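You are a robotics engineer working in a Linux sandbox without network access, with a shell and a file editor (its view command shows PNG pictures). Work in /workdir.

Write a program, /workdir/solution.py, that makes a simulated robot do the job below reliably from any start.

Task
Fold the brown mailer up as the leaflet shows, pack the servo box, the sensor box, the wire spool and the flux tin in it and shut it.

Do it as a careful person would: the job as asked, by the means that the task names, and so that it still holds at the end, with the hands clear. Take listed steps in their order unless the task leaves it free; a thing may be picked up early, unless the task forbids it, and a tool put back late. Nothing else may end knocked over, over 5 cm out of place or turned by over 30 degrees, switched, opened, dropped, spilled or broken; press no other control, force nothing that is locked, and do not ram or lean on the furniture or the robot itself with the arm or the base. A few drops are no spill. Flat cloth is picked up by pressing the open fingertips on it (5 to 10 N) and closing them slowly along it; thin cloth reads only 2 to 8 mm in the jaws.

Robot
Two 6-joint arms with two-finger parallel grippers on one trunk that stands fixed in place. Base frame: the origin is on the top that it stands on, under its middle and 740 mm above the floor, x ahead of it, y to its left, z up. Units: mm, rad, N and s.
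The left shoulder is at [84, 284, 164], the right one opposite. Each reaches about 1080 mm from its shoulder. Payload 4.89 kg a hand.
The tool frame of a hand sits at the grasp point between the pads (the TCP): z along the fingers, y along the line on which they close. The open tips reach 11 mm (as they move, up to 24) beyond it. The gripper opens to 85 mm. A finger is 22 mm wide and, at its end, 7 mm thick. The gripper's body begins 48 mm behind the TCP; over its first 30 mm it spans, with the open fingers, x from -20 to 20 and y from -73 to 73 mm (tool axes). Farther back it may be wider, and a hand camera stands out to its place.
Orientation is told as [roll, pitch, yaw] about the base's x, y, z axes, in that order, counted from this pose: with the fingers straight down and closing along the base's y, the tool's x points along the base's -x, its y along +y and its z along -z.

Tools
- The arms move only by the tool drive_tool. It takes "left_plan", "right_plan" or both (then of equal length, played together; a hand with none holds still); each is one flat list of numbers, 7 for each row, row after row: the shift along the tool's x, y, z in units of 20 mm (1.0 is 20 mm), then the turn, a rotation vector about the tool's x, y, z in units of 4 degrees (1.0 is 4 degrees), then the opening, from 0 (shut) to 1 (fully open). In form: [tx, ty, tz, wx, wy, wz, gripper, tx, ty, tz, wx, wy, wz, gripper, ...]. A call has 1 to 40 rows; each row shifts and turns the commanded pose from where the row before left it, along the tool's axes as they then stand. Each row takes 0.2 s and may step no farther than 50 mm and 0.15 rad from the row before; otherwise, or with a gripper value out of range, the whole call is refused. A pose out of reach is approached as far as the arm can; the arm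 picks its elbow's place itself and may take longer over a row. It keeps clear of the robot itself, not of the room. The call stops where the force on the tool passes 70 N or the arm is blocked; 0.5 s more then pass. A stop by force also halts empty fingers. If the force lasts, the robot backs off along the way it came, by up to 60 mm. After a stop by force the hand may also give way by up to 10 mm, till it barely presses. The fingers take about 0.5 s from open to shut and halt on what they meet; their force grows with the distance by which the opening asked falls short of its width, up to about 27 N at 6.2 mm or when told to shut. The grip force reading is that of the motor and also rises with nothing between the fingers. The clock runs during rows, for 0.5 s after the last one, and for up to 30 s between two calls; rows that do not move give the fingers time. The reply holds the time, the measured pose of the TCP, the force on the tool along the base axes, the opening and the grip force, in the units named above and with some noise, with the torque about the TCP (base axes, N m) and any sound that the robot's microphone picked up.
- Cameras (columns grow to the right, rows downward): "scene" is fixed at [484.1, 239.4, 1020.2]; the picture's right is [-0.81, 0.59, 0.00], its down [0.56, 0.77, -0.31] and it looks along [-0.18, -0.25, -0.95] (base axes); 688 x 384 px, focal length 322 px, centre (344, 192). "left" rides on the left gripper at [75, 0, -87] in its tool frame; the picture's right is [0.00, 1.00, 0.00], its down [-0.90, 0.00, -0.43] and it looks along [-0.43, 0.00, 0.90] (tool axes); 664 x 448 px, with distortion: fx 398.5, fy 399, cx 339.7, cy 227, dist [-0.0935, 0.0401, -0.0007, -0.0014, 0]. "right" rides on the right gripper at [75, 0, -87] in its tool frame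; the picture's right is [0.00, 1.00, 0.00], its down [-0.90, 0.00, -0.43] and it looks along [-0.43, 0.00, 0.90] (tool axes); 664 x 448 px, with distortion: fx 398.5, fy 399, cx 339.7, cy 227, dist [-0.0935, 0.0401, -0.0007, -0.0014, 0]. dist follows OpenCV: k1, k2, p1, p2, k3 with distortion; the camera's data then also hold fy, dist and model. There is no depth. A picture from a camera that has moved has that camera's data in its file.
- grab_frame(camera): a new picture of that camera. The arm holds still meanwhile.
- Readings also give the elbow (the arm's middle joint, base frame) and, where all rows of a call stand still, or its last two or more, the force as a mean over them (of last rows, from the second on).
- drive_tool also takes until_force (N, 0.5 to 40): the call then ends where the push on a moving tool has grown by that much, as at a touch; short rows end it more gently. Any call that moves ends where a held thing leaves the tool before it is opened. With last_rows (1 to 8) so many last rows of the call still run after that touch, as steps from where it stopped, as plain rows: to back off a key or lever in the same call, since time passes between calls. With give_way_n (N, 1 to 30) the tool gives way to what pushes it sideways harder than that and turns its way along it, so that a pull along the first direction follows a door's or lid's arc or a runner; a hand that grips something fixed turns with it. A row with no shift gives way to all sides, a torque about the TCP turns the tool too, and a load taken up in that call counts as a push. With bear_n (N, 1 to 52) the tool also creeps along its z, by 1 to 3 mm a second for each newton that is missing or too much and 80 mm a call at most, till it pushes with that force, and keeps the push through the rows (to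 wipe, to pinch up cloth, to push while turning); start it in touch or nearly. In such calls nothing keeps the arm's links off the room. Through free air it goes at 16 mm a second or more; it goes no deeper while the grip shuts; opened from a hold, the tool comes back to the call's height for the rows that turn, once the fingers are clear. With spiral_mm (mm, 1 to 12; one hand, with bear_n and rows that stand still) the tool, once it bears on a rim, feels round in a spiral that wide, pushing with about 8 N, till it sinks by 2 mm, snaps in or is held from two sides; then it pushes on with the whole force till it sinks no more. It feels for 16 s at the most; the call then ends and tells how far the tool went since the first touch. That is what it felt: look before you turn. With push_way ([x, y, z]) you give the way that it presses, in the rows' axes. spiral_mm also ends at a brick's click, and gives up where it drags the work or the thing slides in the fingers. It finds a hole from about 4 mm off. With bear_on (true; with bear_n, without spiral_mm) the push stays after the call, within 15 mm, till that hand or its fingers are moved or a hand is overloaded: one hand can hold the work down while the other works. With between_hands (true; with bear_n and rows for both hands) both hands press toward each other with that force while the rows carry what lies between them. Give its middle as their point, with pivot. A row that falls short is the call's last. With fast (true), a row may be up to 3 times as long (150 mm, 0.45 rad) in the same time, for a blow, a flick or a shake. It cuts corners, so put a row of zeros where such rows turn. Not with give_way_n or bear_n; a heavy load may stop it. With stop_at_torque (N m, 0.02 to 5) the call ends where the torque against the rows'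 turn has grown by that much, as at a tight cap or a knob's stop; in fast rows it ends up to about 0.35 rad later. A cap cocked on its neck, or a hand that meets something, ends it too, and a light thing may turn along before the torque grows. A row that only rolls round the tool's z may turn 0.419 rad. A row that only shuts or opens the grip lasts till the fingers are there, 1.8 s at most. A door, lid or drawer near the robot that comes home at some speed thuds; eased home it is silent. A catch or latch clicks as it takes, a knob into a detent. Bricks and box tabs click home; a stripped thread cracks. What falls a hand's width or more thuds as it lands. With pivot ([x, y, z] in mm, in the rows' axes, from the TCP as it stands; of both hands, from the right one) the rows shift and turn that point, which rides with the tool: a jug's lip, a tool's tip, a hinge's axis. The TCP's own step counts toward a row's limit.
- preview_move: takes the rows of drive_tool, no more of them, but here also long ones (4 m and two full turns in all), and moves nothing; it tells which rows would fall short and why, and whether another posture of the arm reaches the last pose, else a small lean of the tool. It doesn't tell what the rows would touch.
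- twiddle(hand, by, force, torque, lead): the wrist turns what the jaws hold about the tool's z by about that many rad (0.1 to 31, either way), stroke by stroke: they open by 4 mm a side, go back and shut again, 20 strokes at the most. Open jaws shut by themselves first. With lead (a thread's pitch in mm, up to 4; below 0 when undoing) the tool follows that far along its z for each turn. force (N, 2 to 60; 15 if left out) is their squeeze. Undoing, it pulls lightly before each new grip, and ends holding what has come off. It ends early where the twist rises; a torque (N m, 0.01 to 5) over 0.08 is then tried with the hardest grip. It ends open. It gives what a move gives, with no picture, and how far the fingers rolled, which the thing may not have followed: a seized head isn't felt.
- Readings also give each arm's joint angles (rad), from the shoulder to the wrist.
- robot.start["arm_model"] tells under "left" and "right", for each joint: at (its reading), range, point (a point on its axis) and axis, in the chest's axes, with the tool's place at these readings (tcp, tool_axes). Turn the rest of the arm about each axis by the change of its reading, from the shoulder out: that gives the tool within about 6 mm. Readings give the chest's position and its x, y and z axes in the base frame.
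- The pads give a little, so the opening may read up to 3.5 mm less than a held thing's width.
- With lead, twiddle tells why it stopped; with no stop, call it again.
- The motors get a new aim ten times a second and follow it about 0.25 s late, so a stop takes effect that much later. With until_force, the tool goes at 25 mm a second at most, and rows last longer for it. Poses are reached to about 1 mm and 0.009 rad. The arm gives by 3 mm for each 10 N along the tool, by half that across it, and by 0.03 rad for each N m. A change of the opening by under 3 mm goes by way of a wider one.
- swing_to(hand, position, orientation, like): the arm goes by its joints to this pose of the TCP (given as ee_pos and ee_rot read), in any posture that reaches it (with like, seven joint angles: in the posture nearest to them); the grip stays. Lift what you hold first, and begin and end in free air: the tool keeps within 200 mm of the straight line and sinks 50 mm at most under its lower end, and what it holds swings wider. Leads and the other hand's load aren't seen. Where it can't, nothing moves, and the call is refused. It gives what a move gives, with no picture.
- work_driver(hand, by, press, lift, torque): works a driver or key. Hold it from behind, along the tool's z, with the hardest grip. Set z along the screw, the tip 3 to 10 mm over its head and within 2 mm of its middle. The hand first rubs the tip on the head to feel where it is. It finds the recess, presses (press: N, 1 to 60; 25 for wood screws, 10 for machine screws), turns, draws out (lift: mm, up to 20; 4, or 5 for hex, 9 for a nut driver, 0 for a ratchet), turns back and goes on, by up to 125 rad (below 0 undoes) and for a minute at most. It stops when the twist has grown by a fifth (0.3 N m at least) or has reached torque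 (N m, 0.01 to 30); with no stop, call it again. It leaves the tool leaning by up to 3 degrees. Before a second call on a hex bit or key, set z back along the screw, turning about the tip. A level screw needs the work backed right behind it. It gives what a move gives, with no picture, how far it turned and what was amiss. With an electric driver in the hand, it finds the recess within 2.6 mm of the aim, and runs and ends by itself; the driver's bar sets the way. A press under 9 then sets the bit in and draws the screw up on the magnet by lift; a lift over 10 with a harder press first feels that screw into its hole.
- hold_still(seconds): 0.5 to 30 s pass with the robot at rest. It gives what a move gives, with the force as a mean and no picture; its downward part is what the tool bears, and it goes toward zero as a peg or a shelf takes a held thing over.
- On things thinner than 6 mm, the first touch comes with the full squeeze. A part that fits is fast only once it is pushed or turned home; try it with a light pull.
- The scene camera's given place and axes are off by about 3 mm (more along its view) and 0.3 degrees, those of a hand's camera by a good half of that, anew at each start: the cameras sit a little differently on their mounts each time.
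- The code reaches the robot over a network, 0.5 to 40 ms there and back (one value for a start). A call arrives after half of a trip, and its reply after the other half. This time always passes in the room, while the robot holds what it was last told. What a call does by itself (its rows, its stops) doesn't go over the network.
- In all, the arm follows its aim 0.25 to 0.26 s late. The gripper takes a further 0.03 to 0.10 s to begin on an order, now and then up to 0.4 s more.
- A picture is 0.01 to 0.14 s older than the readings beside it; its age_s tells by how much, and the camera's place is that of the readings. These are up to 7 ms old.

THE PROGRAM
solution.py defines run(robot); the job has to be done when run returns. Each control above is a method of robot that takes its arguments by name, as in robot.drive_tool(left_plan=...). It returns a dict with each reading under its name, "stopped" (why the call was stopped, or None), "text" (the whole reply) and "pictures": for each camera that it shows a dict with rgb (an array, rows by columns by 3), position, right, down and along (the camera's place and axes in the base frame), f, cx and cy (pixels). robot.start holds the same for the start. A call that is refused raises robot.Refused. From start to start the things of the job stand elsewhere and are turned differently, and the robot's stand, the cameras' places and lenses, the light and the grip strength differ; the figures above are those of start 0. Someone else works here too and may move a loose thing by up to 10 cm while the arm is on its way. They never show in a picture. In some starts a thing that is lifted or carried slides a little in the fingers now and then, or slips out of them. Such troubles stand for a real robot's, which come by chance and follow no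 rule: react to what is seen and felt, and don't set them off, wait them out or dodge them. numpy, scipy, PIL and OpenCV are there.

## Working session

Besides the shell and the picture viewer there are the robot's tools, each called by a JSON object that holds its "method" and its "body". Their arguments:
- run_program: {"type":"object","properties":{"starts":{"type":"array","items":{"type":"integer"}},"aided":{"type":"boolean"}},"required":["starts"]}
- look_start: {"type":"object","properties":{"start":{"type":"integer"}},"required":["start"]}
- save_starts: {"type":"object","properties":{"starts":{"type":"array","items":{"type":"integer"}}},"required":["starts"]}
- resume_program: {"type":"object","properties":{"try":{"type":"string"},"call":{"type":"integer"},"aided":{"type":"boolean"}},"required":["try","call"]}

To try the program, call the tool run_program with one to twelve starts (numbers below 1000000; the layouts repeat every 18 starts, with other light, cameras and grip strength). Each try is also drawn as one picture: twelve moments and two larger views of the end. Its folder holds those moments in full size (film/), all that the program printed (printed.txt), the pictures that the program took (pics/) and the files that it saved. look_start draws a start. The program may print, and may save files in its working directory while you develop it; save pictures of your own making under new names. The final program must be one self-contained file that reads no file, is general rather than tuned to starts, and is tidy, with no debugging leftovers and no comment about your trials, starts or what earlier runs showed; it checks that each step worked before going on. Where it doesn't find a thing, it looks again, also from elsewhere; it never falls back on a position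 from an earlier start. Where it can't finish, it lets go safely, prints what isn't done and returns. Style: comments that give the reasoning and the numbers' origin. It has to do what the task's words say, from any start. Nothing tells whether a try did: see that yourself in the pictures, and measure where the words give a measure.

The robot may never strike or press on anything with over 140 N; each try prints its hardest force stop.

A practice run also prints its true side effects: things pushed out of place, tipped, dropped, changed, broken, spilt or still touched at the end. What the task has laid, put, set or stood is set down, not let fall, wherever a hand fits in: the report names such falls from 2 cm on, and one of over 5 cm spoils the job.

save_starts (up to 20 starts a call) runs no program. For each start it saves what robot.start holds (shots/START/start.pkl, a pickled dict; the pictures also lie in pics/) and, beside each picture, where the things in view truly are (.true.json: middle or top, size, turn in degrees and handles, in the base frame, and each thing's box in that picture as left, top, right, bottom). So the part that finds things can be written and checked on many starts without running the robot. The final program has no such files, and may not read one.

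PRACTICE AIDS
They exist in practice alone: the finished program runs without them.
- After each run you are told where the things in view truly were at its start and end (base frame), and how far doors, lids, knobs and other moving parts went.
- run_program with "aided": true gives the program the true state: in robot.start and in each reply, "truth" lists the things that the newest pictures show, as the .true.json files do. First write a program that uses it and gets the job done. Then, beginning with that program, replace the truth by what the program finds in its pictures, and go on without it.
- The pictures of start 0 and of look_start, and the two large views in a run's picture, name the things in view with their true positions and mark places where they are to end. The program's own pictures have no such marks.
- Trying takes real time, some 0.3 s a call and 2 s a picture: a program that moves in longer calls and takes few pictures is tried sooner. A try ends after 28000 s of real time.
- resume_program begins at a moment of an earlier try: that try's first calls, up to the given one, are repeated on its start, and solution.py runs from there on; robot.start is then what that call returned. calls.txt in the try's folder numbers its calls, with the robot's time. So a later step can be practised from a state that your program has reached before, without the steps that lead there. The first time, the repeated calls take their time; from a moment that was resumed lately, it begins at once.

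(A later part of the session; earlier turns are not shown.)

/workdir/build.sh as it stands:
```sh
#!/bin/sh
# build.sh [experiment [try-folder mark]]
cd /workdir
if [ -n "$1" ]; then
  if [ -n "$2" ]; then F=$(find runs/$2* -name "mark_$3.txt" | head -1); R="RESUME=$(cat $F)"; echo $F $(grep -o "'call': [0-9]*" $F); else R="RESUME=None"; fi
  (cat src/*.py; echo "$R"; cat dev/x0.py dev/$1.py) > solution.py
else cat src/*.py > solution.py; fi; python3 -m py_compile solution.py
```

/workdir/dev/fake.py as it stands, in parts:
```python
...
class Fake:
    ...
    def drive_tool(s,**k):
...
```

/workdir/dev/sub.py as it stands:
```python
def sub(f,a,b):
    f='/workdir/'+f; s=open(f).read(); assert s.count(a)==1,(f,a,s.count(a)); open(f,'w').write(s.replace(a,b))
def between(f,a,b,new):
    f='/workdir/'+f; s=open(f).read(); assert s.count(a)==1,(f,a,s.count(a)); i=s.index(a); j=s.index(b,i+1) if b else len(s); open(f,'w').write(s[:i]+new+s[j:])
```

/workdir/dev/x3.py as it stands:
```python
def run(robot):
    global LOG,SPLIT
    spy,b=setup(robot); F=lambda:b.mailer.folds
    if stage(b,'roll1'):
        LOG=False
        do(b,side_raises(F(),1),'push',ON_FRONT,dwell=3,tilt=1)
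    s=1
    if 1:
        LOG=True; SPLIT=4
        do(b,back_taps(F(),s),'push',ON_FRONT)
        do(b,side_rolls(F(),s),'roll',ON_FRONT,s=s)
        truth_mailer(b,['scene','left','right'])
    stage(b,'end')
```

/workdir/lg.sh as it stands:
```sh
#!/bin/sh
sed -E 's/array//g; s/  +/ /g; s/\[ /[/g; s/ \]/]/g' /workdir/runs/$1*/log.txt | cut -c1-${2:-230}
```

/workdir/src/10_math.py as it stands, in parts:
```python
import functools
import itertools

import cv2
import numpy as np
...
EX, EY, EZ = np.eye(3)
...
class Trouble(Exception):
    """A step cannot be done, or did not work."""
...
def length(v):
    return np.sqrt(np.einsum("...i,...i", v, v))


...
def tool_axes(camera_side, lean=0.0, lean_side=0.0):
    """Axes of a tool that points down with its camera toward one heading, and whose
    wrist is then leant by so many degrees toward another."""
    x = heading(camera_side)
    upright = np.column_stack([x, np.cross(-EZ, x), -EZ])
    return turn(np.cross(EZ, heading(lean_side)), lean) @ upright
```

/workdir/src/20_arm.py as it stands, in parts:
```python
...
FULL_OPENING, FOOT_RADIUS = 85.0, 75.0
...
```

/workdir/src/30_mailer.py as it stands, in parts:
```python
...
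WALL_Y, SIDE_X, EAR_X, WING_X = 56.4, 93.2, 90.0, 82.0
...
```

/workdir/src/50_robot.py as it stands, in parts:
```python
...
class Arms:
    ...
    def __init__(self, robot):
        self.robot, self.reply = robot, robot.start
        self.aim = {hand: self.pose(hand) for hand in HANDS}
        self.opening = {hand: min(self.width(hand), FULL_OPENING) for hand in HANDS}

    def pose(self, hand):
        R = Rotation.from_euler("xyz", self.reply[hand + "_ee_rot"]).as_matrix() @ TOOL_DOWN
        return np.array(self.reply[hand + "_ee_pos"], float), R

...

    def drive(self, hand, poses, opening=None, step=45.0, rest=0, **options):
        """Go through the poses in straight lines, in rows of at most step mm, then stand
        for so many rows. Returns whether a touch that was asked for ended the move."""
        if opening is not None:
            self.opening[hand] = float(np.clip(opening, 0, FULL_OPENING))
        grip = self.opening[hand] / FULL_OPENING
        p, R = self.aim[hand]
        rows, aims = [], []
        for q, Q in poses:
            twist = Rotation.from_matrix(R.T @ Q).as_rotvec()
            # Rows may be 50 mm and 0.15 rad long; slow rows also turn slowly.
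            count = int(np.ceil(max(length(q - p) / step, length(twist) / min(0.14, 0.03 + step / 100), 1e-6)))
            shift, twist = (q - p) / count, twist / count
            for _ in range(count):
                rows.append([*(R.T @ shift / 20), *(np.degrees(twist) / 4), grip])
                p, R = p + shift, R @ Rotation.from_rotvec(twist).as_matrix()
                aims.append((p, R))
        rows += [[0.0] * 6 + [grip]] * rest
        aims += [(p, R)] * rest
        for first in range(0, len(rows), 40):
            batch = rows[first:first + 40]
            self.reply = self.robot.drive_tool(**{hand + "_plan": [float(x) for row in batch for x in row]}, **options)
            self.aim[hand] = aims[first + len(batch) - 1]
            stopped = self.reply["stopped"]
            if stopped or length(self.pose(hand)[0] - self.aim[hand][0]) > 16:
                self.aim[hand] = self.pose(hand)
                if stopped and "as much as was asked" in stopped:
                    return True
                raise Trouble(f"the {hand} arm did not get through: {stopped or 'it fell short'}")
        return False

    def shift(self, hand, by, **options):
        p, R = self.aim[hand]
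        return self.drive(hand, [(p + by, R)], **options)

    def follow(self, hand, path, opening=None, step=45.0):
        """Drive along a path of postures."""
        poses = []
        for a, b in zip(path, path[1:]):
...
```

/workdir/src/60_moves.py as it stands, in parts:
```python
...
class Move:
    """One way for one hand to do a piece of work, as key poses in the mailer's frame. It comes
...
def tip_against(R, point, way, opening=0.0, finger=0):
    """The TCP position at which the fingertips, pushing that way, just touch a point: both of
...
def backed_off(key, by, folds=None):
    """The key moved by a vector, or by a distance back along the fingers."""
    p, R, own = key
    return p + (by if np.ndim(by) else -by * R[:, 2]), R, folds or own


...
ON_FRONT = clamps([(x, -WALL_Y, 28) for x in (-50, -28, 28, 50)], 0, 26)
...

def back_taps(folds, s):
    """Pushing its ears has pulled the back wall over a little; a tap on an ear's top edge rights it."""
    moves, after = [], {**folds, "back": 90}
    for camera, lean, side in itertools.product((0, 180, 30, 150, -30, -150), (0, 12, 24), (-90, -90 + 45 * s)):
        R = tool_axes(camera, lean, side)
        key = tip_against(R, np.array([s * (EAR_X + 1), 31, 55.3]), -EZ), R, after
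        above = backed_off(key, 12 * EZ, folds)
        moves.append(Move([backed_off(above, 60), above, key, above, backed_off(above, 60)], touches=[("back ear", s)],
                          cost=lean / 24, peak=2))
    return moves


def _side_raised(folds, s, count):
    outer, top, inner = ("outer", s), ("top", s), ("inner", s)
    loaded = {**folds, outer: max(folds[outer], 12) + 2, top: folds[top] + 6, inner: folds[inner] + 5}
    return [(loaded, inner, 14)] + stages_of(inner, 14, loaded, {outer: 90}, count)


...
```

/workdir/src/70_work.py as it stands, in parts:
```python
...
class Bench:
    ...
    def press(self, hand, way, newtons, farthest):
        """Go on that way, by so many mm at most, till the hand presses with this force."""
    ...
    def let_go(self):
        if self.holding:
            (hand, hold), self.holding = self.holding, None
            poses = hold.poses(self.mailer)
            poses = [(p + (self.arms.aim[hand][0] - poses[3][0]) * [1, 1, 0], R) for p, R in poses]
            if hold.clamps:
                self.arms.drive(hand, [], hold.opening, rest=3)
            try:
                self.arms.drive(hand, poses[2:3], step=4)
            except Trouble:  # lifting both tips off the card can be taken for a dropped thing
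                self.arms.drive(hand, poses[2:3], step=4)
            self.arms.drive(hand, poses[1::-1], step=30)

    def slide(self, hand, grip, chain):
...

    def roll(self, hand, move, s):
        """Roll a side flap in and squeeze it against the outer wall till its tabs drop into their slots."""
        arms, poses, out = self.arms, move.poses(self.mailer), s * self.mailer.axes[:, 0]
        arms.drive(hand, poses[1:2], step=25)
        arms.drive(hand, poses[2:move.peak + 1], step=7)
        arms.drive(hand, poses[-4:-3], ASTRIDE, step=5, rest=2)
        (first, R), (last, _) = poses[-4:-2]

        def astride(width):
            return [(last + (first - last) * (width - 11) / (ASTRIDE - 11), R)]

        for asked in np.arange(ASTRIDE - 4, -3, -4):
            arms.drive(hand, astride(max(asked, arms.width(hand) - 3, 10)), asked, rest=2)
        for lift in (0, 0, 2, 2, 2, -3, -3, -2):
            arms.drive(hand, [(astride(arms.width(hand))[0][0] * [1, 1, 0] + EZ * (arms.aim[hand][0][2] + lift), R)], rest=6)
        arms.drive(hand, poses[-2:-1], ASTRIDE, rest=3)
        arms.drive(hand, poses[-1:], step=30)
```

```bash
cd /workdir; ./lg.sh 033; cat runs/033*/printed.txt | tail -3
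```

```text
== STAGE roll1 159
task 0.2s 0.4s (-0.6, 'right', ([221.8, 0. , 43.2]), ([-50. , 0. , -86.6]), (([43.8, -56.4, 51.]), ([25.9, 0. , -96.6])))
truth [297.0, -200.0, 2.0] -44.0 front=89 back=72 lid=-29 tuck?=23 fe+=86 be+=88 fe-=-10 be-?=-7
truth [298.0, -201.0, 2.0] -44.0 front=89 back=71 lid=-29 tuck?=23 fe+=86 be+=88 o+=47 t+=1 i+=1 fe-=-10 be-?=-7 o-?=6
task 0.1s 0.2s (-1.5, 'left', ([91. , 31. , 79.3]), ([0., 0., -100.]), (([-56.2, -56.4, 51.]), ([25.9, 0. , -96.6])))
truth [298.0, -200.0, 2.0] -44.0 front=90 back=71 lid?=-29 tuck?=23 fe+?=86 be+=88 o+=47 t+=1 i+=1 fe-=-10 be-?=-7
 #184 l t414 [93. 31.3 91.6] F [0.1 -0.1 0.1] w0.2 H [0.4 0.3 0.4] [0. 0.] -44.0 
 #185 l t415 [93.2 30.2 82.2] F [-0.1 -0.1 2.6] w0.2 be+=88 H [-1.3 -0.1 0.1] [0. 0.] -44.0 
 #186 l t416 [92.7 31.1 93.] F [0.2 0.2 -0.1] w0.2 be+=88 H [0.4 0.6 0.4] [0. 0.] -44.0 
 #187 l t417 [93.2 30.3 153.4] F [-0.9 -0.3 0.7] w0.2 H [-0.5 0.8 -0.5] [0. 0.] -44.0 
truth [298.0, -200.0, 2.0] -44.0 front=90 back=72 lid?=-29 tuck?=23 fe+?=86 be+=88 o+=47 t+=1 i+=1 fe-=-10 be-?=-7
task 0.3s 0.3s (-8.2, 'right', ([207.7, 3.8, 84.1]), ([-34.2, -16.3, -92.5]), (([-56.2, -56.4, 51.]), ([25.9, 0. , -96.6])))
truth [298.0, -201.0, 2.0] -44.0 front=90 back=71 lid?=-29 tuck?=23 fe+=86 be+?=88 o+?=46 t+=1 i+=1 fe-=-10 be-=-5
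 #198 r t436 [223.7 6.9 84.3] F [-0.1 0.6 1.] w55.6 H [-0.4 0. -0.4] [0. 0.] -44.0 
 #199 r t437 [203.9 6.8 87.8] F [0.2 0.6 0.2] w55.6 o+=53 H [-1.3 0. -0.4] [0. 0.] -44.0 
 #200 r t438 [186.2 6.6 100.] F [1.2 -0.4 -0.4] w55.6 fe+=87 o+=63 t+=1 H [-1. 0.2 -0.8] [0. 0.] -44.0 
 #201 r t440 [163.8 6.8 111.8] F [-0.5 -0.5 0.2] w55.6 o+=74 i+=2 H [0.6 1. 0.1] [0. 0.] -44.0 
 #202 r t441 [139.7 4.6 119.8] F [0.9 -0.4 -0.5] w55.7 fe+=89 o+=85 t+=3 i+=3 H [-0.7 -0.6 1.1] [0. 0.] -44.0 
 #203 r t442 [118.4 1.6 119.] F [1.9 0.5 0.2] w55.7 fe+=90 be+=90 o+=90 t+=9 i+=8 H [-1.8 -0.5 -0.4] [-0.7 -0.7] -44.0 
 #204 r t444 [98. -0.9 107.2] F [0.9 0.8 1.3] w56.0 be+=93 t+=34 i+=13 H [-1.8 -0.9 0.2] [-0.7 -0.7] -44.0 
 #205 r t445 [88.4 -1.4 84.7] F [-1.3 0.9 4.1] w56.5 be+=100 t+=61 i+=26 H [0.1 0.4 -0.7] [0. 0.] -44.0 
 #206 r t446 [85.8 -0.6 65.9] F [0. -1.5 4.4] w57.3 be+=94 t+=43 i+=81 H [-0.1 0.4 1.] [0. 0.] -44.0 
 #207 r t448 [82.8 -0.7 51.6] F [-9. -4.9 10.5] w62.0 fe+=89 be+=88 o+=88 t+=35 i+=100 H [5.3 1.9 0.2] [1.4 1.4] -44.0 
 #208 r t450 [84.2 -0.8 40.] F [-22.6 -9.3 15.2] w66.6 front=88 t+=32 i+=107 H [18.6 6.8 -0.7] [6.4 3.4] -44.0 
 #209 r t451 [76.2 -1. 30.3] F [-10.4 -6.1 6.5] w64.4 front=88 back=72 i+=106 H [11.9 7.5 0.] [5. 3.4] -44.0 
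 #210 r t452 [75.8 -0.9 31.5] F [-10.1 -6.5 6.2] w63.9 front=89 t+=32 i+=105 H [1.8 -0.3 0.8] [5. 3.4] -44.0 stopped in row 1 (right hand): the held thing left the tool; the comma 
  File "solution.py", line 483, in drive
    raise Trouble(f"the {hand} arm did not get through: {stopped or 'it fell short'}")
<run_path>.Trouble: the right arm did not get through: stopped in row 1 (right hand): the held thing left the tool; the commanded pose is now the measured one
```

```bash
cd /workdir && export OMP_NUM_THREADS=1 OPENBLAS_NUM_THREADS=1 && python3 - <<'E'
import sys; sys.path[:0]=['dev']
from sub import *
between('src/50_robot.py','    def drive','    def shift','''    def drive(self, hand, poses, opening=None, step=45.0, rest=0, **options):
        """Go through the poses in straight lines, in rows of at most step mm, then stand
        for so many rows. Returns whether a touch that was asked for ended the move."""
        if opening is not None:
            self.opening[hand] = float(np.clip(opening, 0, FULL_OPENING))
        grip, aims = self.opening[hand] / FULL_OPENING, self._row_aims(self.aim[hand], poses, step)
        aims += [aims[-1] if aims else self.aim[hand]] * rest
        while aims:
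            batch, rows = aims[:40], []
            for (p, R), (q, Q) in zip([self.aim[hand]] + batch, batch):
                rows += [*(R.T @ (q - p) / 20), *(Rotation.from_matrix(R.T @ Q).as_rotvec(degrees=True) / 4), grip]
            self.reply = self.robot.drive_tool(**{hand + "_plan": [float(x) for x in rows]}, **options)
            self.aim[hand], stopped = batch[-1], self.reply["stopped"]
            if not stopped and length(self.pose(hand)[0] - self.aim[hand][0]) < 16:
                aims = aims[40:]
                continue
            self.aim[hand] = self.pose(hand)
            if stopped and "as much as was asked" in stopped:
                return True
            if not stopped or "left the tool" not in stopped or self.carrying:
                raise Trouble(f"the {hand} arm did not get through: {stopped or 'it fell short'}")
            # Card that springs off the fingers is taken for a dropped thing: go on from there.
            row = re.search(r"row (\\d+)", stopped)
            aims = self._row_aims(self.aim[hand], aims[(int(row[1]) if row else len(batch)) - 1:], max(step, 8))
        return False

    @staticmethod
    def _row_aims(start, poses, step):
        aims = [start]
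        for q, Q in poses:
            p, R = aims[-1]
            twist = Rotation.from_matrix(R.T @ Q).as_rotvec()
            # Rows may be 50 mm and 0.15 rad long; slow rows also turn slowly.
            count = int(np.ceil(max(length(q - p) / step, length(twist) / min(0.14, 0.03 + step / 100), 1e-6)))
            aims += [(p + t * (q - p), R @ Rotation.from_rotvec(t * twist).as_matrix()) for t in np.arange(1, count + 1) / count]
        return aims[1:]

''')
sub('src/50_robot.py','self.robot, self.reply = robot, robot.start','self.robot, self.reply, self.carrying = robot, robot.start, False')
sub('src/10_math.py','import itertools\n','import itertools\nimport re\n')
sub('src/70_work.py','''            try:
                self.arms.drive(hand, poses[2:3], step=4)
            except Trouble:  # lifting both tips off the card can be taken for a dropped thing
                self.arms.drive(hand, poses[2:3], step=4)
''','''            self.arms.drive(hand, poses[2:3], step=4)
''')
sub('src/70_work.py','    def roll','''    def tap(self, hand, move, newtons):
        poses = move.poses(self.mailer)
        self.arms.drive(hand, poses[1:2], step=25)
        self.arms.drive(hand, poses[2:3], step=4, rest=2)
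        self.press(hand, -EZ, newtons, 10)
        self.arms.drive(hand, poses[3:4], step=3)
        self.arms.drive(hand, poses[4:], step=30)

    def roll''')
sub('dev/x3.py',"back_taps(F(),s),'push',ON_FRONT)","back_taps(F(),s),'tap',ON_FRONT,newtons=10)")
E
./build.sh x3 028 A
```

```text
runs/028_start2/mark_A.txt 'call': 159
```

{"method": "resume_program", "body": {"try": "runs/028_start2", "call": 159, "aided": true}}

```text
start 2: the program ran to its end; ended at 514 s after 92 calls; force stops 0; side effects: none; picture: runs/034_start2/film.png
truly, at the start (base frame, mm): brown mailer middle [323.0, -148.0, 2.0], turned 96.0 degrees; servo box middle [182.0, 310.0, 17.0], turned -95.0 degrees; brown mailer inside top [319.0, -149.0, 3.0], turned 96.0 degrees; sensor box middle [282.0, 203.0, 17.0], turned -105.0 degrees; wire spool middle [168.0, 221.0, 17.0], turned -99.0 degrees; flux tin middle [296.0, 292.0, 17.0], turned -79.0 degrees; packing board middle [234.0, 256.0, 4.0], turned -99.0 degrees; brown mailer right front ear middle [395.0, -26.0, 2.0], turned to -0.0 degrees (shut 90.0, open 0.0); brown mailer front wall middle [408.0, -140.0, 2.0], turned to -0.0 degrees (shut 90.0, open 0.0); brown mailer left front ear middle [418.0, -254.0, 2.0], turned to -0.0 degrees (shut 90.0, open 0.0); brown mailer right outer wall middle [311.0, -26.0, 2.0], turned to -0.0 degrees (shut 90.0, open 0.0); brown mailer right wall top middle [308.0, 6.0, 2.0], turned to 0.0 degrees (shut 90.0, open 0.0); brown mailer right inner wall middle [305.0, 38.0, 2.0], turned to 0.0 degrees (shut 90.0, open 0.0); brown mailer left outer wall middle [335.0, -270.0, 2.0], turned to -0.0 degrees (shut 90.0, open 0.0); brown mailer left wall top middle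 [338.0, -302.0, 2.0], turned to 0.0 degrees (shut 90.0, open 0.0); brown mailer right back ear middle [228.0, -42.0, 2.0], turned to 0.0 degrees (shut 90.0, open 0.0)
truly, at the end (base frame, mm): brown mailer middle [300.0, -198.0, 2.0], turned -43.0 degrees; servo box middle [182.0, 310.0, 17.0], turned -95.0 degrees; brown mailer inside top [303.0, -195.0, 3.0], turned -43.0 degrees; sensor box middle [282.0, 203.0, 17.0], turned -105.0 degrees; wire spool middle [168.0, 221.0, 17.0], turned -99.0 degrees; flux tin middle [296.0, 292.0, 17.0], turned -79.0 degrees; brown mailer right inner wall middle [376.0, -268.0, 66.0], turned to 70.9 degrees (shut 90.0, open 0.0); brown mailer right wall top middle [395.0, -286.0, 51.0], turned to 33.0 degrees (shut 90.0, open 0.0); brown mailer right outer wall middle [382.0, -274.0, 25.0], turned to 51.9 degrees (shut 90.0, open 0.0); brown mailer right front ear middle [344.0, -284.0, 31.0], turned to 86.9 degrees (shut 90.0, open 0.0); brown mailer right lid wing middle [446.0, -193.0, 101.0], turned to 0.1 degrees (shut 90.0, open 0.0); brown mailer back wall middle [342.0, -153.0, 30.0], turned to 79.7 degrees (shut 90.0, open 0.0); brown mailer left front ear middle [173.0, -166.0, 29.0], turned to -10.8 degrees (shut 90.0, open 0.0); brown mailer lid middle [370.0, -123.0, 101.0], turned to -29.8 degrees (shut 90.0, open 0.0); brown mailer front wall middle [260.0, -240.0, 30.0], turned to 86.5 degrees (shut 90.0, open 0.0); brown mailer left outer wall middle [210.0, -114.0, 2.0], turned to 0.7 degrees (shut 90.0, open 0.0)
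truly, parts that move: brown mailer right front ear turns from 90 (shut) to 0 (open) degrees: -0 at the start, -0 to 100.4 on the way, 86.9 at the end; brown mailer front wall turns from 90 (shut) to 0 (open) degrees: -0 at the start, -0 to 90.7 on the way, 86.5 at the end; brown mailer left front ear turns from 90 (shut) to 0 (open) degrees: -0 at the start, -10.9 to -0 on the way, -10.8 at the end; brown mailer right outer wall turns from 90 (shut) to 0 (open) degrees: -0 at the start, -0 to 90.8 on the way, 51.9 at the end; brown mailer right wall top turns from 90 (shut) to 0 (open) degrees: 0 at the start, -0.1 to 63.2 on the way, 33 at the end; brown mailer right inner wall turns from 90 (shut) to 0 (open) degrees: 0 at the start, 0 to 121.9 on the way, 70.9 at the end; brown mailer left outer wall turns from 90 (shut) to 0 (open) degrees: -0 at the start, -0 to 6.7 on the way, 0.7 at the end; brown mailer left wall top turns from 90 (shut) to 0 (open) degrees: 0 at the start, 0 to 0.9 on the way, 0.9 at the end
```

```bash
cd /workdir; ./lg.sh 034; cat runs/034*/printed.txt | tail -3
```

```text
== STAGE roll1 159
task 0.1s 0.3s (-0.6, 'right', ([221.8, 0. , 43.2]), ([-50. , 0. , -86.6]), (([43.8, -56.4, 51.]), ([25.9, 0. , -96.6])))
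truth [297.0, -200.0, 2.0] -44.0 front=89 back=72 lid=-29 tuck?=23 fe+=86 be+=88 fe-=-10 be-?=-7
truth [298.0, -201.0, 2.0] -44.0 front=89 back=72 lid=-29 tuck?=23 fe+=86 be+=88 o+=47 t+=1 i+=1 fe-=-10 be-?=-7 o-?=6
task 0.1s 0.2s (-1.5, 'left', ([91. , 31. , 79.3]), ([0., 0., -100.]), (([-56.2, -56.4, 51.]), ([25.9, 0. , -96.6])))
truth [299.0, -200.0, 2.0] -43.0 front=90 back=71 lid?=-29 tuck?=23 fe+?=86 be+=88 o+=47 t+=1 i+=1 fe-=-10 be-?=-7
 #184 l t414 [92.7 31.6 92.5] F [-0.5 1.2 -0.1] w0.0 H [0.7 0.1 0.3] [0. 0.] -43.0 
 #185 l t415 [91.1 30.1 82.5] F [0.8 -0.5 1.8] w0.0 be+=89 H [-0.2 -0.6 0.1] [0. 0.] -43.0 
 #186 l t416 [91.1 30.1 82.4] F [0.2 -0.7 1.9] w0.0 H [0. 0.3 -0.4] [0. 0.] -43.0 
 #187 l t417 [92.2 29.3 81.5] F [-0.3 -2.1 6.] w0.0 back=73 be+=87 H [-0.7 0.9 -0.3] [0. 0.] -43.0 
 #188 l t418 [92.6 29.2 81.4] F [-0.5 -3.3 8.6] w0.0 back=73 be+=87 H [0.8 0.2 0.2] [0. 0.] -43.0 
 #189 l t420 [93.1 30.4 88.3] F [0.5 -0.1 -0.6] w0.0 back=72 be+=87 H [0.9 -0.2 -0.3] [0. 0.] -43.0 
 #190 l t420 [93.7 30.1 93.2] F [-0.5 0.8 0.1] w0.0 H [0.6 0.3 0.5] [0. 0.] -43.0 
 #191 l t421 [91.2 30.2 153.3] F [-0.4 -0.8 0.6] w0.0 H [-0.5 -0.2 -0.4] [0. 0.] -43.0 
truth [299.0, -200.0, 2.0] -43.0 front=90 back=72 lid?=-29 tuck?=23 fe+?=86 be+=87 o+=47 t+=1 i+=1 fe-=-10 be-?=-7
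task 0.2s 0.3s (-7.7, 'right', ([207.4, 3.8, 84.4]), ([-34.2, -16.3, -92.5]), (([-56.2, -56.4, 51.]), ([25.9, 0. , -96.6])))
truth [298.0, -200.0, 2.0] -43.0 front=89 back=72 lid?=-29 tuck?=23 fe+=86 be+?=87 o+?=47 t+=1 i+=1 fe-=-10 be-=-5
 #202 r t443 [223.2 6.5 86.6] F [-0.2 0.2 0.] w56.1 H [-0.6 0. 0.2] [0. 0.] -43.0 
 #203 r t445 [205.8 6.5 88.8] F [0.1 -0.2 -0.3] w56.1 o+=52 H [-0.8 -0.6 0.3] [0. 0.] -43.0 
 #204 r t446 [187. 5.9 101.3] F [0.1 0.1 -0.1] w56.1 fe+=87 o+=63 t+=1 H [0.7 -0. 0.] [-0.7 -0.7] -43.0 
 #205 r t447 [166.3 5.9 110.8] F [-0.4 0.3 -0.2] w56.1 o+=72 i+=2 H [0.2 0.5 0.9] [0. 0.] -43.0 
 #206 r t449 [141.9 4.4 118.2] F [0.4 0.3 -0.3] w56.1 fe+=89 o+=84 t+=3 i+=3 H [-0.4 -0.2 -0.4] [-0.7 -0.7] -43.0 
 #207 r t450 [117.6 2.3 118.1] F [1.2 0.5 0.7] w55.6 fe+=90 be+=90 o+=90 t+=10 i+=9 H [-0.7 -0.7 0.5] [-0.7 -0.7] -43.0 
 #208 r t451 [97.6 -1.4 106.5] F [0.5 0.1 1.8] w55.8 be+=93 t+=34 i+=13 H [-0.9 -0.7 -0.1] [-0.7 -0.7] -43.0 
 #209 r t453 [89. -1.5 85.1] F [-0.1 0. 4.] w56.3 be+=100 t+=63 i+=23 H [-0.1 -0.5 0.] [0. 0.] -43.0 
 #210 r t454 [85.3 -0.4 65.6] F [-0.2 -0.9 5.3] w57.2 be+=94 t+=44 i+=80 H [-0.7 0. 0.5] [0. 0.] -43.0 
 #211 r t456 [85. 0.2 52.5] F [-8.4 -4.7 13.7] w61.2 front=89 fe+=89 be+=89 o+=88 t+=36 i+=101 H [4.3 1.1 0.5] [0.7 0.7] -43.0 
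 #212 r t457 [86.1 0.7 41.1] F [-23.3 -10.2 18.9] w66.0 front=88 back=72 t+=34 i+=108 H [17.1 6.7 -0.3] [5.8 2.6] -43.0 
 #213 r t459 [76.3 -1.3 30.2] F [-10.5 -6.6 6.6] w64.1 i+=106 H [13.3 7. 0.6] [5.1 3.4] -43.0 
 #214 r t460 [75.5 -1.4 31.3] F [-10.7 -6.3 7.3] w62.7 front=88 back=73 i+=107 H [0.9 0.3 -0.7] [4.3 2.7] -43.0 stopped in row 1 (right hand): the held thing left the tool; the comma 
 #215 r t461 [79.5 -0.9 32.3] F [-3.3 -5.4 15.7] w61.2 front=88 i+=108 H [6.8 3. 0.2] [7.9 3.3] -44.0 
 #216 r t462 [79.5 -0.9 32.2] F [-2.9 -4.3 15.6] w60.9 i+=108 H [6.6 3.8 -0.4] [7.9 3.3] -44.0 
 #217 r t463 [71.5 0.6 32.] F [11.6 -0.6 15.3] w61.9 front=88 fe+=100 be+=92 o+=90 i+=106 H [-5.7 -1.2 0.5] [1.5 2.8] -43.0 
 #218 r t469 [71.6 1.2 32.1] F [13.4 -0.6 15.9] w59.1 back=75 fe+=99 t+=38 H [-7.3 -1.4 0.1] [1.5 2.8] -42.0 
 #219 r t470 [72.1 1.3 32.1] F [11.8 -2. 16.2] w58.3 fe+=98 t+=39 i+=107 H [-8.1 -1.6 2.2] [1.5 2.8] -42.0 
 #220 r t476 [73.7 1.7 32.2] F [14.1 1.2 15.6] w53.2 back=78 fe+=95 be+=92 t+=44 i+=109 H [-8.3 -1.6 0.] [0.8 2.1] -42.0 
 #221 r t477 [74.6 1.9 32.4] F [10. 2.4 13.1] w51.0 fe+=94 t+=46 i+=111 H [-7.6 -2. -1.] [0.8 2.1] -42.0 
 #222 r t478 [75.2 1.6 32.2] F [9.6 2.3 13.2] w49.3 back=78 fe+=94 t+=48 i+=112 H [-7.4 -2.1 0.9] [0.8 2.1] -42.0 
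 #223 r t484 [80. 2.8 32.4] F [22.4 2.5 11.8] w12.7 back=80 fe+=90 be+=90 o+=90 t+=54 i+=121 H [-19.9 -3.2 0.7] [-7.7 2.4] -41.0 
 #224 r t486 [89.4 2.3 31.7] F [-3.1 -1.3 10.2] w9.4 t+=58 i+=120 H [1.4 1.6 -0.2] [-0.6 3.6] -42.0 
 #225 r t487 [89.4 2.3 31.7] F [-3.4 -2. 9.8] w9.4 t+=59 i+=120 H [-0.3 2.4 0.2] [-0.6 3.6] -42.0 
 #226 r t488 [89.5 2.4 31.6] F [-4.1 -1.5 10.7] w9.4 H [1.3 1.7 1.] [-0.6 3.6] -42.0 
 #227 r t489 [89.6 2.3 31.6] F [-4.1 -1.9 10.4] w9.4 H [1.3 1.6 0.2] [-0.6 3.6] -42.0 
 #228 r t490 [89.6 2.3 31.6] F [-4.5 -1.7 10.] w9.4 i+=119 H [1.2 0.3 0.] [-0.6 3.6] -43.0 
 #229 r t492 [89.7 2.4 31.6] F [-4. -1.7 10.6] w9.4 back=81 H [0.7 1.5 0.9] [-0.6 3.6] -43.0 
 #230 r t493 [90.7 1.1 31.6] F [-3.5 -0.5 1.6] w9.4 H [3.1 0.7 0.4] [0.1 2.8] -43.0 
 #231 r t494 [90.7 1.1 31.6] F [-3.4 -0.4 1.4] w9.4 H [3.1 0.5 -0.8] [0.1 2.8] -43.0 
 #232 r t496 [90.6 1.4 32.1] F [-3. -1.1 0.2] w9.4 H [2.7 2.2 -0.8] [0.1 2.8] -43.0 
 #233 r t497 [90.6 1.4 32.1] F [-2.6 -0.8 0.4] w9.4 H [3.7 1.8 -0.3] [0.1 2.8] -43.0 
 #234 r t498 [90.8 1.9 33.9] F [-2.2 -1.3 -1.6] w9.4 H [2.5 1. 0.4] [0.8 3.5] -43.0 1 
 #235 r t499 [90.8 1.9 33.9] F [-2.2 -1.1 -1.5] w9.4 H [1.5 0.7 1.4] [0.8 3.5] -43.0 1 
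 #236 r t500 [90.5 1.4 31.8] F [-3. -0.9 0.9] w9.4 H [3.5 0.4 -0.5] [0.1 2.8] -43.0 
 #237 r t502 [90.5 1.4 31.8] F [-2.7 -0.7 1.1] w9.4 H [4. 0.4 0.4] [0.1 2.8] -43.0 
 #238 r t503 [90.6 1.4 31.7] F [-4.7 -1.7 6.6] w9.4 t+=60 H [3.6 0.4 1.2] [0.1 2.8] -43.0 
 #239 r t504 [90.5 1.4 31.7] F [-4.9 -1.4 6.5] w9.4 H [3.2 1.7 -0.2] [0.1 2.8] -43.0 
 #240 r t505 [91. 1.3 31.7] F [-8.4 0.2 12.4] w9.4 H [4.8 1.7 0.] [0.8 3.5] -43.0 
 #241 r t506 [91. 1.3 31.7] F [-8.6 0.6 12.5] w9.4 i+=118 H [3.8 1.4 0.2] [0.8 3.5] -43.0 
 #242 r t508 [91.8 1.4 32.6] F [-1.1 -0.3 0.4] w34.3 t+=53 i+=113 H [0.3 0.4 0.5] [0.1 2.8] -43.0 
 #243 r t509 [90.5 15. 102.1] F [-0.2 -0.8 -0.3] w34.3 back=80 fe+=86 be+=86 o+=52 t+=33 i+=71 H [-0.3 0.3 1.1] [0.1 2.8] -43.0 
truth [300.0, -198.0, 2.0] -43.0 front=88 back=80 lid?=-29 tuck?=23 fe+=86 be+=86 o+=52 t+=33 i+=71 fe-=-10 be-?=-5
truth [300.0, -198.0, 2.0] -43.0 front=88 back=80 lid=-29 tuck?=23 fe+=86 be+?=86 o+=52 t+=33 i+=70 fe-=-10 be-?=-5
== STAGE end 251
```

```bash
cd /workdir && export OMP_NUM_THREADS=1 OPENBLAS_NUM_THREADS=1 && python3 - <<'E'
import sys; sys.path[:0]=['dev']
from sub import *
between('src/60_moves.py','def back_taps','def _side_raised','''def back_strokes(folds, s):
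    """Pushing its ears has pulled the back wall over a little. A stroke along an ear's top edge rights it; the
    points are those of the ear's highest corner with the wall at 76, 84 and 93 degrees."""
    moves, after = [], {**folds, "back": 90}
    for camera, lean, side in itertools.product((0, 180, 30, 150, -30, -150), (0, 12, 24), (-90, -90 + 45 * s)):
        R = tool_axes(camera, lean, side)
        keys = [(tip_against(R, np.array([s * (EAR_X + 1), y, z]), -EZ), R, f)
                for y, z, f in ((43.5, 61, folds), (35.4, 58.6, after), (26.5, 54.6, after))]
        keys = [backed_off(keys[0], 70), backed_off(keys[0], 8 * EZ)] + keys + [backed_off(keys[-1], 16 * EZ), backed_off(keys[-1], 70)]
        moves.append(Move(keys, touches=[("back ear", s)], cost=lean / 24))
    return moves


''')
between('src/70_work.py','    def tap','    def roll','''    def stroke(self, hand, move):
        poses = move.poses(self.mailer)
        self.arms.drive(hand, poses[1:2], step=25)
        self.arms.drive(hand, poses[2:3], step=4, rest=2)
        self.press(hand, -EZ, 6, 10)
        deeper = self.arms.aim[hand][0] - poses[2][0]
        self.arms.drive(hand, [(p + deeper, R) for p, R in poses[3:5]], step=2.5, rest=3)
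        self.arms.drive(hand, poses[5:6], step=4)
        self.arms.drive(hand, poses[6:], step=30)

''')
sub('dev/x3.py',"back_taps(F(),s),'tap',ON_FRONT,newtons=10)","back_strokes(F(),s),'stroke',ON_FRONT)")
sub('dev/x3.py',"SPLIT=4","SPLIT=6")
sub('src/70_work.py','(0, 0, 2, 2, 2, -3, -3, -2)','(0, 2, 2, -3, -2)')
sub('src/70_work.py','R)], rest=6)','R)], rest=5)')
E
./build.sh x3 028 A
```

```text
runs/028_start2/mark_A.txt 'call': 159
```

{"method": "resume_program", "body": {"try": "runs/028_start2", "call": 159, "aided": true}}

```text
start 2: the program ran to its end; ended at 486 s after 78 calls; force stops 0; side effects: none; picture: runs/035_start2/film.png
truly, at the start (base frame, mm): brown mailer middle [323.0, -148.0, 2.0], turned 96.0 degrees; servo box middle [182.0, 310.0, 17.0], turned -95.0 degrees; brown mailer inside top [319.0, -149.0, 3.0], turned 96.0 degrees; sensor box middle [282.0, 203.0, 17.0], turned -105.0 degrees; wire spool middle [168.0, 221.0, 17.0], turned -99.0 degrees; flux tin middle [296.0, 292.0, 17.0], turned -79.0 degrees; packing board middle [234.0, 256.0, 4.0], turned -99.0 degrees; brown mailer right front ear middle [395.0, -26.0, 2.0], turned to -0.0 degrees (shut 90.0, open 0.0); brown mailer front wall middle [408.0, -140.0, 2.0], turned to -0.0 degrees (shut 90.0, open 0.0); brown mailer left front ear middle [418.0, -254.0, 2.0], turned to -0.0 degrees (shut 90.0, open 0.0); brown mailer right outer wall middle [311.0, -26.0, 2.0], turned to -0.0 degrees (shut 90.0, open 0.0); brown mailer right wall top middle [308.0, 6.0, 2.0], turned to 0.0 degrees (shut 90.0, open 0.0); brown mailer right inner wall middle [305.0, 38.0, 2.0], turned to 0.0 degrees (shut 90.0, open 0.0); brown mailer left outer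 wall middle [335.0, -270.0, 2.0], turned to -0.0 degrees (shut 90.0, open 0.0); brown mailer left wall top middle [338.0, -302.0, 2.0], turned to 0.0 degrees (shut 90.0, open 0.0); brown mailer right back ear middle [228.0, -42.0, 2.0], turned to 0.0 degrees (shut 90.0, open 0.0)
truly, at the end (base frame, mm): brown mailer middle [299.0, -200.0, 2.0], turned -44.0 degrees; servo box middle [182.0, 310.0, 17.0], turned -95.0 degrees; brown mailer inside top [302.0, -198.0, 3.0], turned -44.0 degrees; sensor box middle [282.0, 203.0, 17.0], turned -105.0 degrees; wire spool middle [168.0, 221.0, 17.0], turned -99.0 degrees; flux tin middle [296.0, 292.0, 17.0], turned -79.0 degrees; brown mailer right inner wall middle [374.0, -273.0, 66.0], turned to 71.3 degrees (shut 90.0, open 0.0); brown mailer right wall top middle [392.0, -291.0, 51.0], turned to 32.1 degrees (shut 90.0, open 0.0); brown mailer right back ear middle [390.0, -237.0, 33.0], turned to 86.6 degrees (shut 90.0, open 0.0); brown mailer right outer wall middle [379.0, -278.0, 25.0], turned to 51.9 degrees (shut 90.0, open 0.0); brown mailer right front ear middle [341.0, -288.0, 31.0], turned to 86.9 degrees (shut 90.0, open 0.0); brown mailer right lid wing middle [445.0, -198.0, 101.0], turned to 0.1 degrees (shut 90.0, open 0.0); brown mailer left front ear middle [173.0, -166.0, 29.0], turned to -10.8 degrees (shut 90.0, open 0.0); brown mailer lid middle [371.0, -127.0, 100.0], turned to -29.8 degrees (shut 90.0, open 0.0); brown mailer back wall middle [342.0, -156.0, 30.0], turned to 79.4 degrees (shut 90.0, open 0.0); brown mailer front wall middle [258.0, -242.0, 30.0], turned to 86.5 degrees (shut 90.0, open 0.0)
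truly, parts that move: brown mailer right front ear turns from 90 (shut) to 0 (open) degrees: -0 at the start, -0 to 90.1 on the way, 86.9 at the end; brown mailer front wall turns from 90 (shut) to 0 (open) degrees: -0 at the start, -0 to 91.1 on the way, 86.5 at the end; brown mailer left front ear turns from 90 (shut) to 0 (open) degrees: -0 at the start, -10.9 to -0 on the way, -10.8 at the end; brown mailer right outer wall turns from 90 (shut) to 0 (open) degrees: -0 at the start, -0 to 90.5 on the way, 51.9 at the end; brown mailer right wall top turns from 90 (shut) to 0 (open) degrees: 0 at the start, -0.1 to 63.7 on the way, 32.1 at the end; brown mailer right inner wall turns from 90 (shut) to 0 (open) degrees: 0 at the start, 0 to 122 on the way, 71.3 at the end; brown mailer left outer wall turns from 90 (shut) to 0 (open) degrees: -0 at the start, -0 to 6.7 on the way, 0.5 at the end; brown mailer left wall top turns from 90 (shut) to 0 (open) degrees: 0 at the start, 0 to 0.9 on the way, 0.9 at the end
```

```bash
cd /workdir; ./lg.sh 035; cat runs/035*/printed.txt | tail -3
```

```text
== STAGE roll1 159
task 0.2s 0.4s (-0.6, 'right', ([221.8, 0. , 43.2]), ([-50. , 0. , -86.6]), (([43.8, -56.4, 51.]), ([25.9, 0. , -96.6])))
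truth [298.0, -200.0, 2.0] -44.0 front=89 back=71 lid=-29 tuck?=23 fe+=86 be+=88 fe-=-10 be-?=-7
truth [297.0, -201.0, 2.0] -44.0 front=90 back=71 lid=-29 tuck?=23 fe+=86 be+=88 o+=46 t+=1 i+=1 fe-=-10 be-?=-7 o-?=6
task 0.2s 0.4s (-1.9, 'left', ([88.8, 42.4, 86.8]), ([-14.7, 14.7, -97.8]), (([-56.2, -56.4, 51.]), ([25.9, 0. , -96.6])))
truth [298.0, -200.0, 2.0] -44.0 front=90 back=71 lid?=-29 tuck?=23 fe+?=86 be+=88 o+=46 t+=1 i+=1 fe-=-10 be-?=-7
 #184 l t409 [89.8 43.2 97.] F [0.1 0.1 -0.3] w0.0 H [0.8 -0.5 -0.1] [0. 0.] -44.0 
 #185 l t411 [90.1 42.6 90.1] F [0.1 0.2 -0.1] w0.0 H [-0.5 0.2 0.8] [0. 0.] -44.0 
 #186 l t412 [90.1 42.6 88.1] F [0.3 -0. -0.2] w0.0 H [0. 0.1 0.6] [0. 0.] -44.0 
 #187 l t413 [91. 41.8 86.] F [-0.2 0.2 -0.5] w0.0 H [0.4 0.3 0.3] [0. 0.] -44.0 
 #188 l t414 [90.5 41.5 84.8] F [0.1 -0.2 2.2] w0.0 back=71 H [-0.6 0.9 0.8] [0. 0.] -44.0 
 #189 l t415 [91.2 41.1 84.5] F [-0.2 -1.1 6.3] w0.0 be+=88 H [-1.1 -0.5 0.5] [0. 0.] -44.0 
 #190 l t417 [91. 28.8 80.7] F [1.7 -2.8 9.4] w0.0 back=84 be+=88 H [-0.5 -0.9 0.] [0. 0.] -44.0 
 #191 l t419 [90.5 23.3 78.2] F [0.8 -2.8 6.7] w0.0 back=90 be+=89 H [0.4 0.7 0.3] [0. 0.] -43.0 
 #192 l t420 [91. 25.4 98.1] F [-0.4 -0.8 0.6] w0.0 lid=-29 be+=88 H [-0.4 -0.3 -0.4] [0. 0.] -44.0 
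 #193 l t421 [100.7 13.3 151.3] F [-0.6 0.6 0.7] w0.0 H [-0.9 -0.5 -0.7] [0. 0.] -44.0 
truth [298.0, -200.0, 2.0] -44.0 front=90 back?=90 lid?=-29 tuck?=23 fe+=86 be+=88 o+=46 t+=1 i+=1 fe-=-10 be-?=-7
task 0.3s 0.4s (-7.4, 'right', ([208.3, 3.8, 83.5]), ([-34.2, -16.3, -92.5]), (([-39.9, -56.4, 48.6]), ([50. , 0. , -86.6])))
truth [299.0, -200.0, 2.0] -44.0 front=89 back=76 lid?=-29 tuck?=23 fe+=86 be+=88 o+=46 t+=1 i+=1 fe-=-10 be-?=-7
 #204 r t444 [226.1 7.6 85.5] F [-0.4 -0.5 -0.5] w56.0 back=76 H [0.1 0.3 -0.8] [0. 0.] -44.0 
 #205 r t446 [197.4 7. 93.7] F [0.6 1. -1.] w56.0 o+=57 H [-0.2 -0.2 -0.1] [0. 0.] -44.0 
 #206 r t448 [167. 6.8 112.] F [0.8 -0.6 1.1] w56.0 fe+=88 o+=72 t+=2 i+=2 H [-0.2 0.4 0.3] [-0.7 0.7] -44.0 
 #207 r t449 [127.3 3.5 120.] F [0.4 1.5 0.] w55.7 fe+=89 be+=89 o+=90 t+=4 i+=4 H [-0.1 0.1 0.] [-0.7 -0.7] -44.0 
 #208 r t451 [96.9 -1.3 107.] F [1.9 0.6 1.] w56.1 be+=92 t+=34 i+=13 H [-1.2 -0.9 0.2] [-0.7 -0.7] -44.0 
 #209 r t453 [87.8 -1.4 75.4] F [0. 0. 4.1] w56.3 back=76 be+=97 t+=63 i+=43 H [-0.6 0.4 1.7] [0. 0.] -44.0 
 #210 r t455 [85.9 -0.1 51.] F [-0.5 -1.5 3.4] w56.3 be+=92 t+=54 i+=84 H [-0.4 -0.3 0.8] [0. 0.] -44.0 
 #211 r t456 [91.2 1.9 39.9] F [-2.5 -1.2 5.2] w57.1 fe+=89 be+=89 o+=88 t+=51 i+=99 H [-0.1 0.6 1.6] [0. 0.] -44.0 
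 #212 r t457 [80.2 1.9 29.9] F [-3. 0. 1.5] w34.8 back=77 fe+=89 t+=46 i+=106 H [2.9 0.6 0.] [0.7 -0.7] -44.0 
 #213 r t459 [80.8 2. 30.1] F [-2.4 0.8 1.] w31.1 t+=46 i+=109 H [1.1 0.1 -0.7] [0.7 -0.7] -44.0 stopped in row 3 (right hand): the held thing left the tool; the comma 
 #214 r t460 [80.1 0.6 29.6] F [1.4 1.7 3.5] w31.1 be+=90 o+=89 i+=109 H [-1.4 -2.5 0.6] [-0. -1.4] -45.0 
 #215 r t461 [81.8 0.6 29.2] F [0.9 2.7 1.8] w27.9 back=78 t+=46 i+=112 H [-0.5 -2.7 0.1] [-0. -1.4] -44.0 
 #216 r t462 [83.3 0.1 29.3] F [1.2 2.6 0.8] w24.6 front=90 be+=89 t+=48 i+=114 H [-1.5 -2.2 0.5] [-0. -1.4] -44.0 
 #217 r t463 [84.7 -0.1 28.9] F [0.7 2.9 0.] w21.3 front=90 back=79 be+=89 t+=50 i+=116 H [-0.6 -3.2 0.4] [0.7 -2.1] -45.0 
 #218 r t465 [86.9 1. 29.2] F [1.5 1.5 0.1] w15.7 t+=50 i+=121 H [-0.9 -0.6 0.9] [0.7 -0.7] -44.0 
 #219 r t466 [89.3 0.4 29.3] F [0.4 1.7 0.] w12.4 back=80 t+=54 i+=122 H [-0.2 -1.4 0.3] [0.7 -0.7] -45.0 
 #220 r t467 [90.7 0.5 29.3] F [0. 1.7 -0.1] w9.5 t+=57 H [0.2 -1.3 -0.2] [0.7 -0.7] -45.0 
 #221 r t468 [90.7 0.6 29.4] F [-0.1 1.7 0.1] w9.1 t+=58 i+=120 H [0.4 -2.3 -0.2] [0.7 -0.7] -44.0 
 #222 r t470 [90.7 0.6 29.4] F [-0.2 1.6 -0.1] w9.1 i+=120 H [0.3 -0.9 0.2] [0.7 -0.7] -44.0 
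 #223 r t471 [90.7 0.6 29.4] F [-0.1 1.5 -0.2] w9.1 H [0.4 -2.7 0.2] [0.7 -0.7] -44.0 
 #224 r t473 [90.3 1. 31.1] F [1. 1.3 -1.9] w9.1 H [-0.7 -0.7 2.3] [0.7 -0.7] -44.0 1 
 #225 r t475 [90.5 1.5 31.8] F [1.1 1.4 -3.6] w9.1 H [-2.3 -1.7 2.4] [0.7 -0.7] -44.0 1 
 #226 r t477 [90.8 1.5 30.4] F [-0.1 0.8 -2.] w9.1 back=81 t+=59 H [-0.6 -0.2 1.3] [0.7 -0.7] -44.0 
 #227 r t478 [90.4 1.5 29.5] F [-0.8 0.3 -0.6] w9.1 H [1.3 -1.1 0.2] [0.7 -0.7] -44.0 
 #228 r t480 [88.7 2.3 34.3] F [-1.1 -0.3 0.2] w34.4 be+=89 o+=89 t+=51 i+=111 H [0.7 -1.1 0.9] [0.7 -0.7] -44.0 
 #229 r t481 [91.4 15. 104.6] F [0.5 0.3 -0.7] w34.4 fe+=86 be+=86 o+=51 t+=32 i+=71 H [0.3 -0.9 1.5] [0. 0.] -44.0 
truth [299.0, -200.0, 2.0] -44.0 front=90 back?=81 lid=-29 tuck?=23 fe+=86 be+=86 o+=51 t+=32 i+=71 fe-=-10 be-?=-7
truth [299.0, -200.0, 2.0] -44.0 front=89 back?=81 lid=-29 tuck?=23 fe+=86 be+=86 o+=51 t+=32 i+=71 fe-=-10 be-?=-7
== STAGE end 237
```

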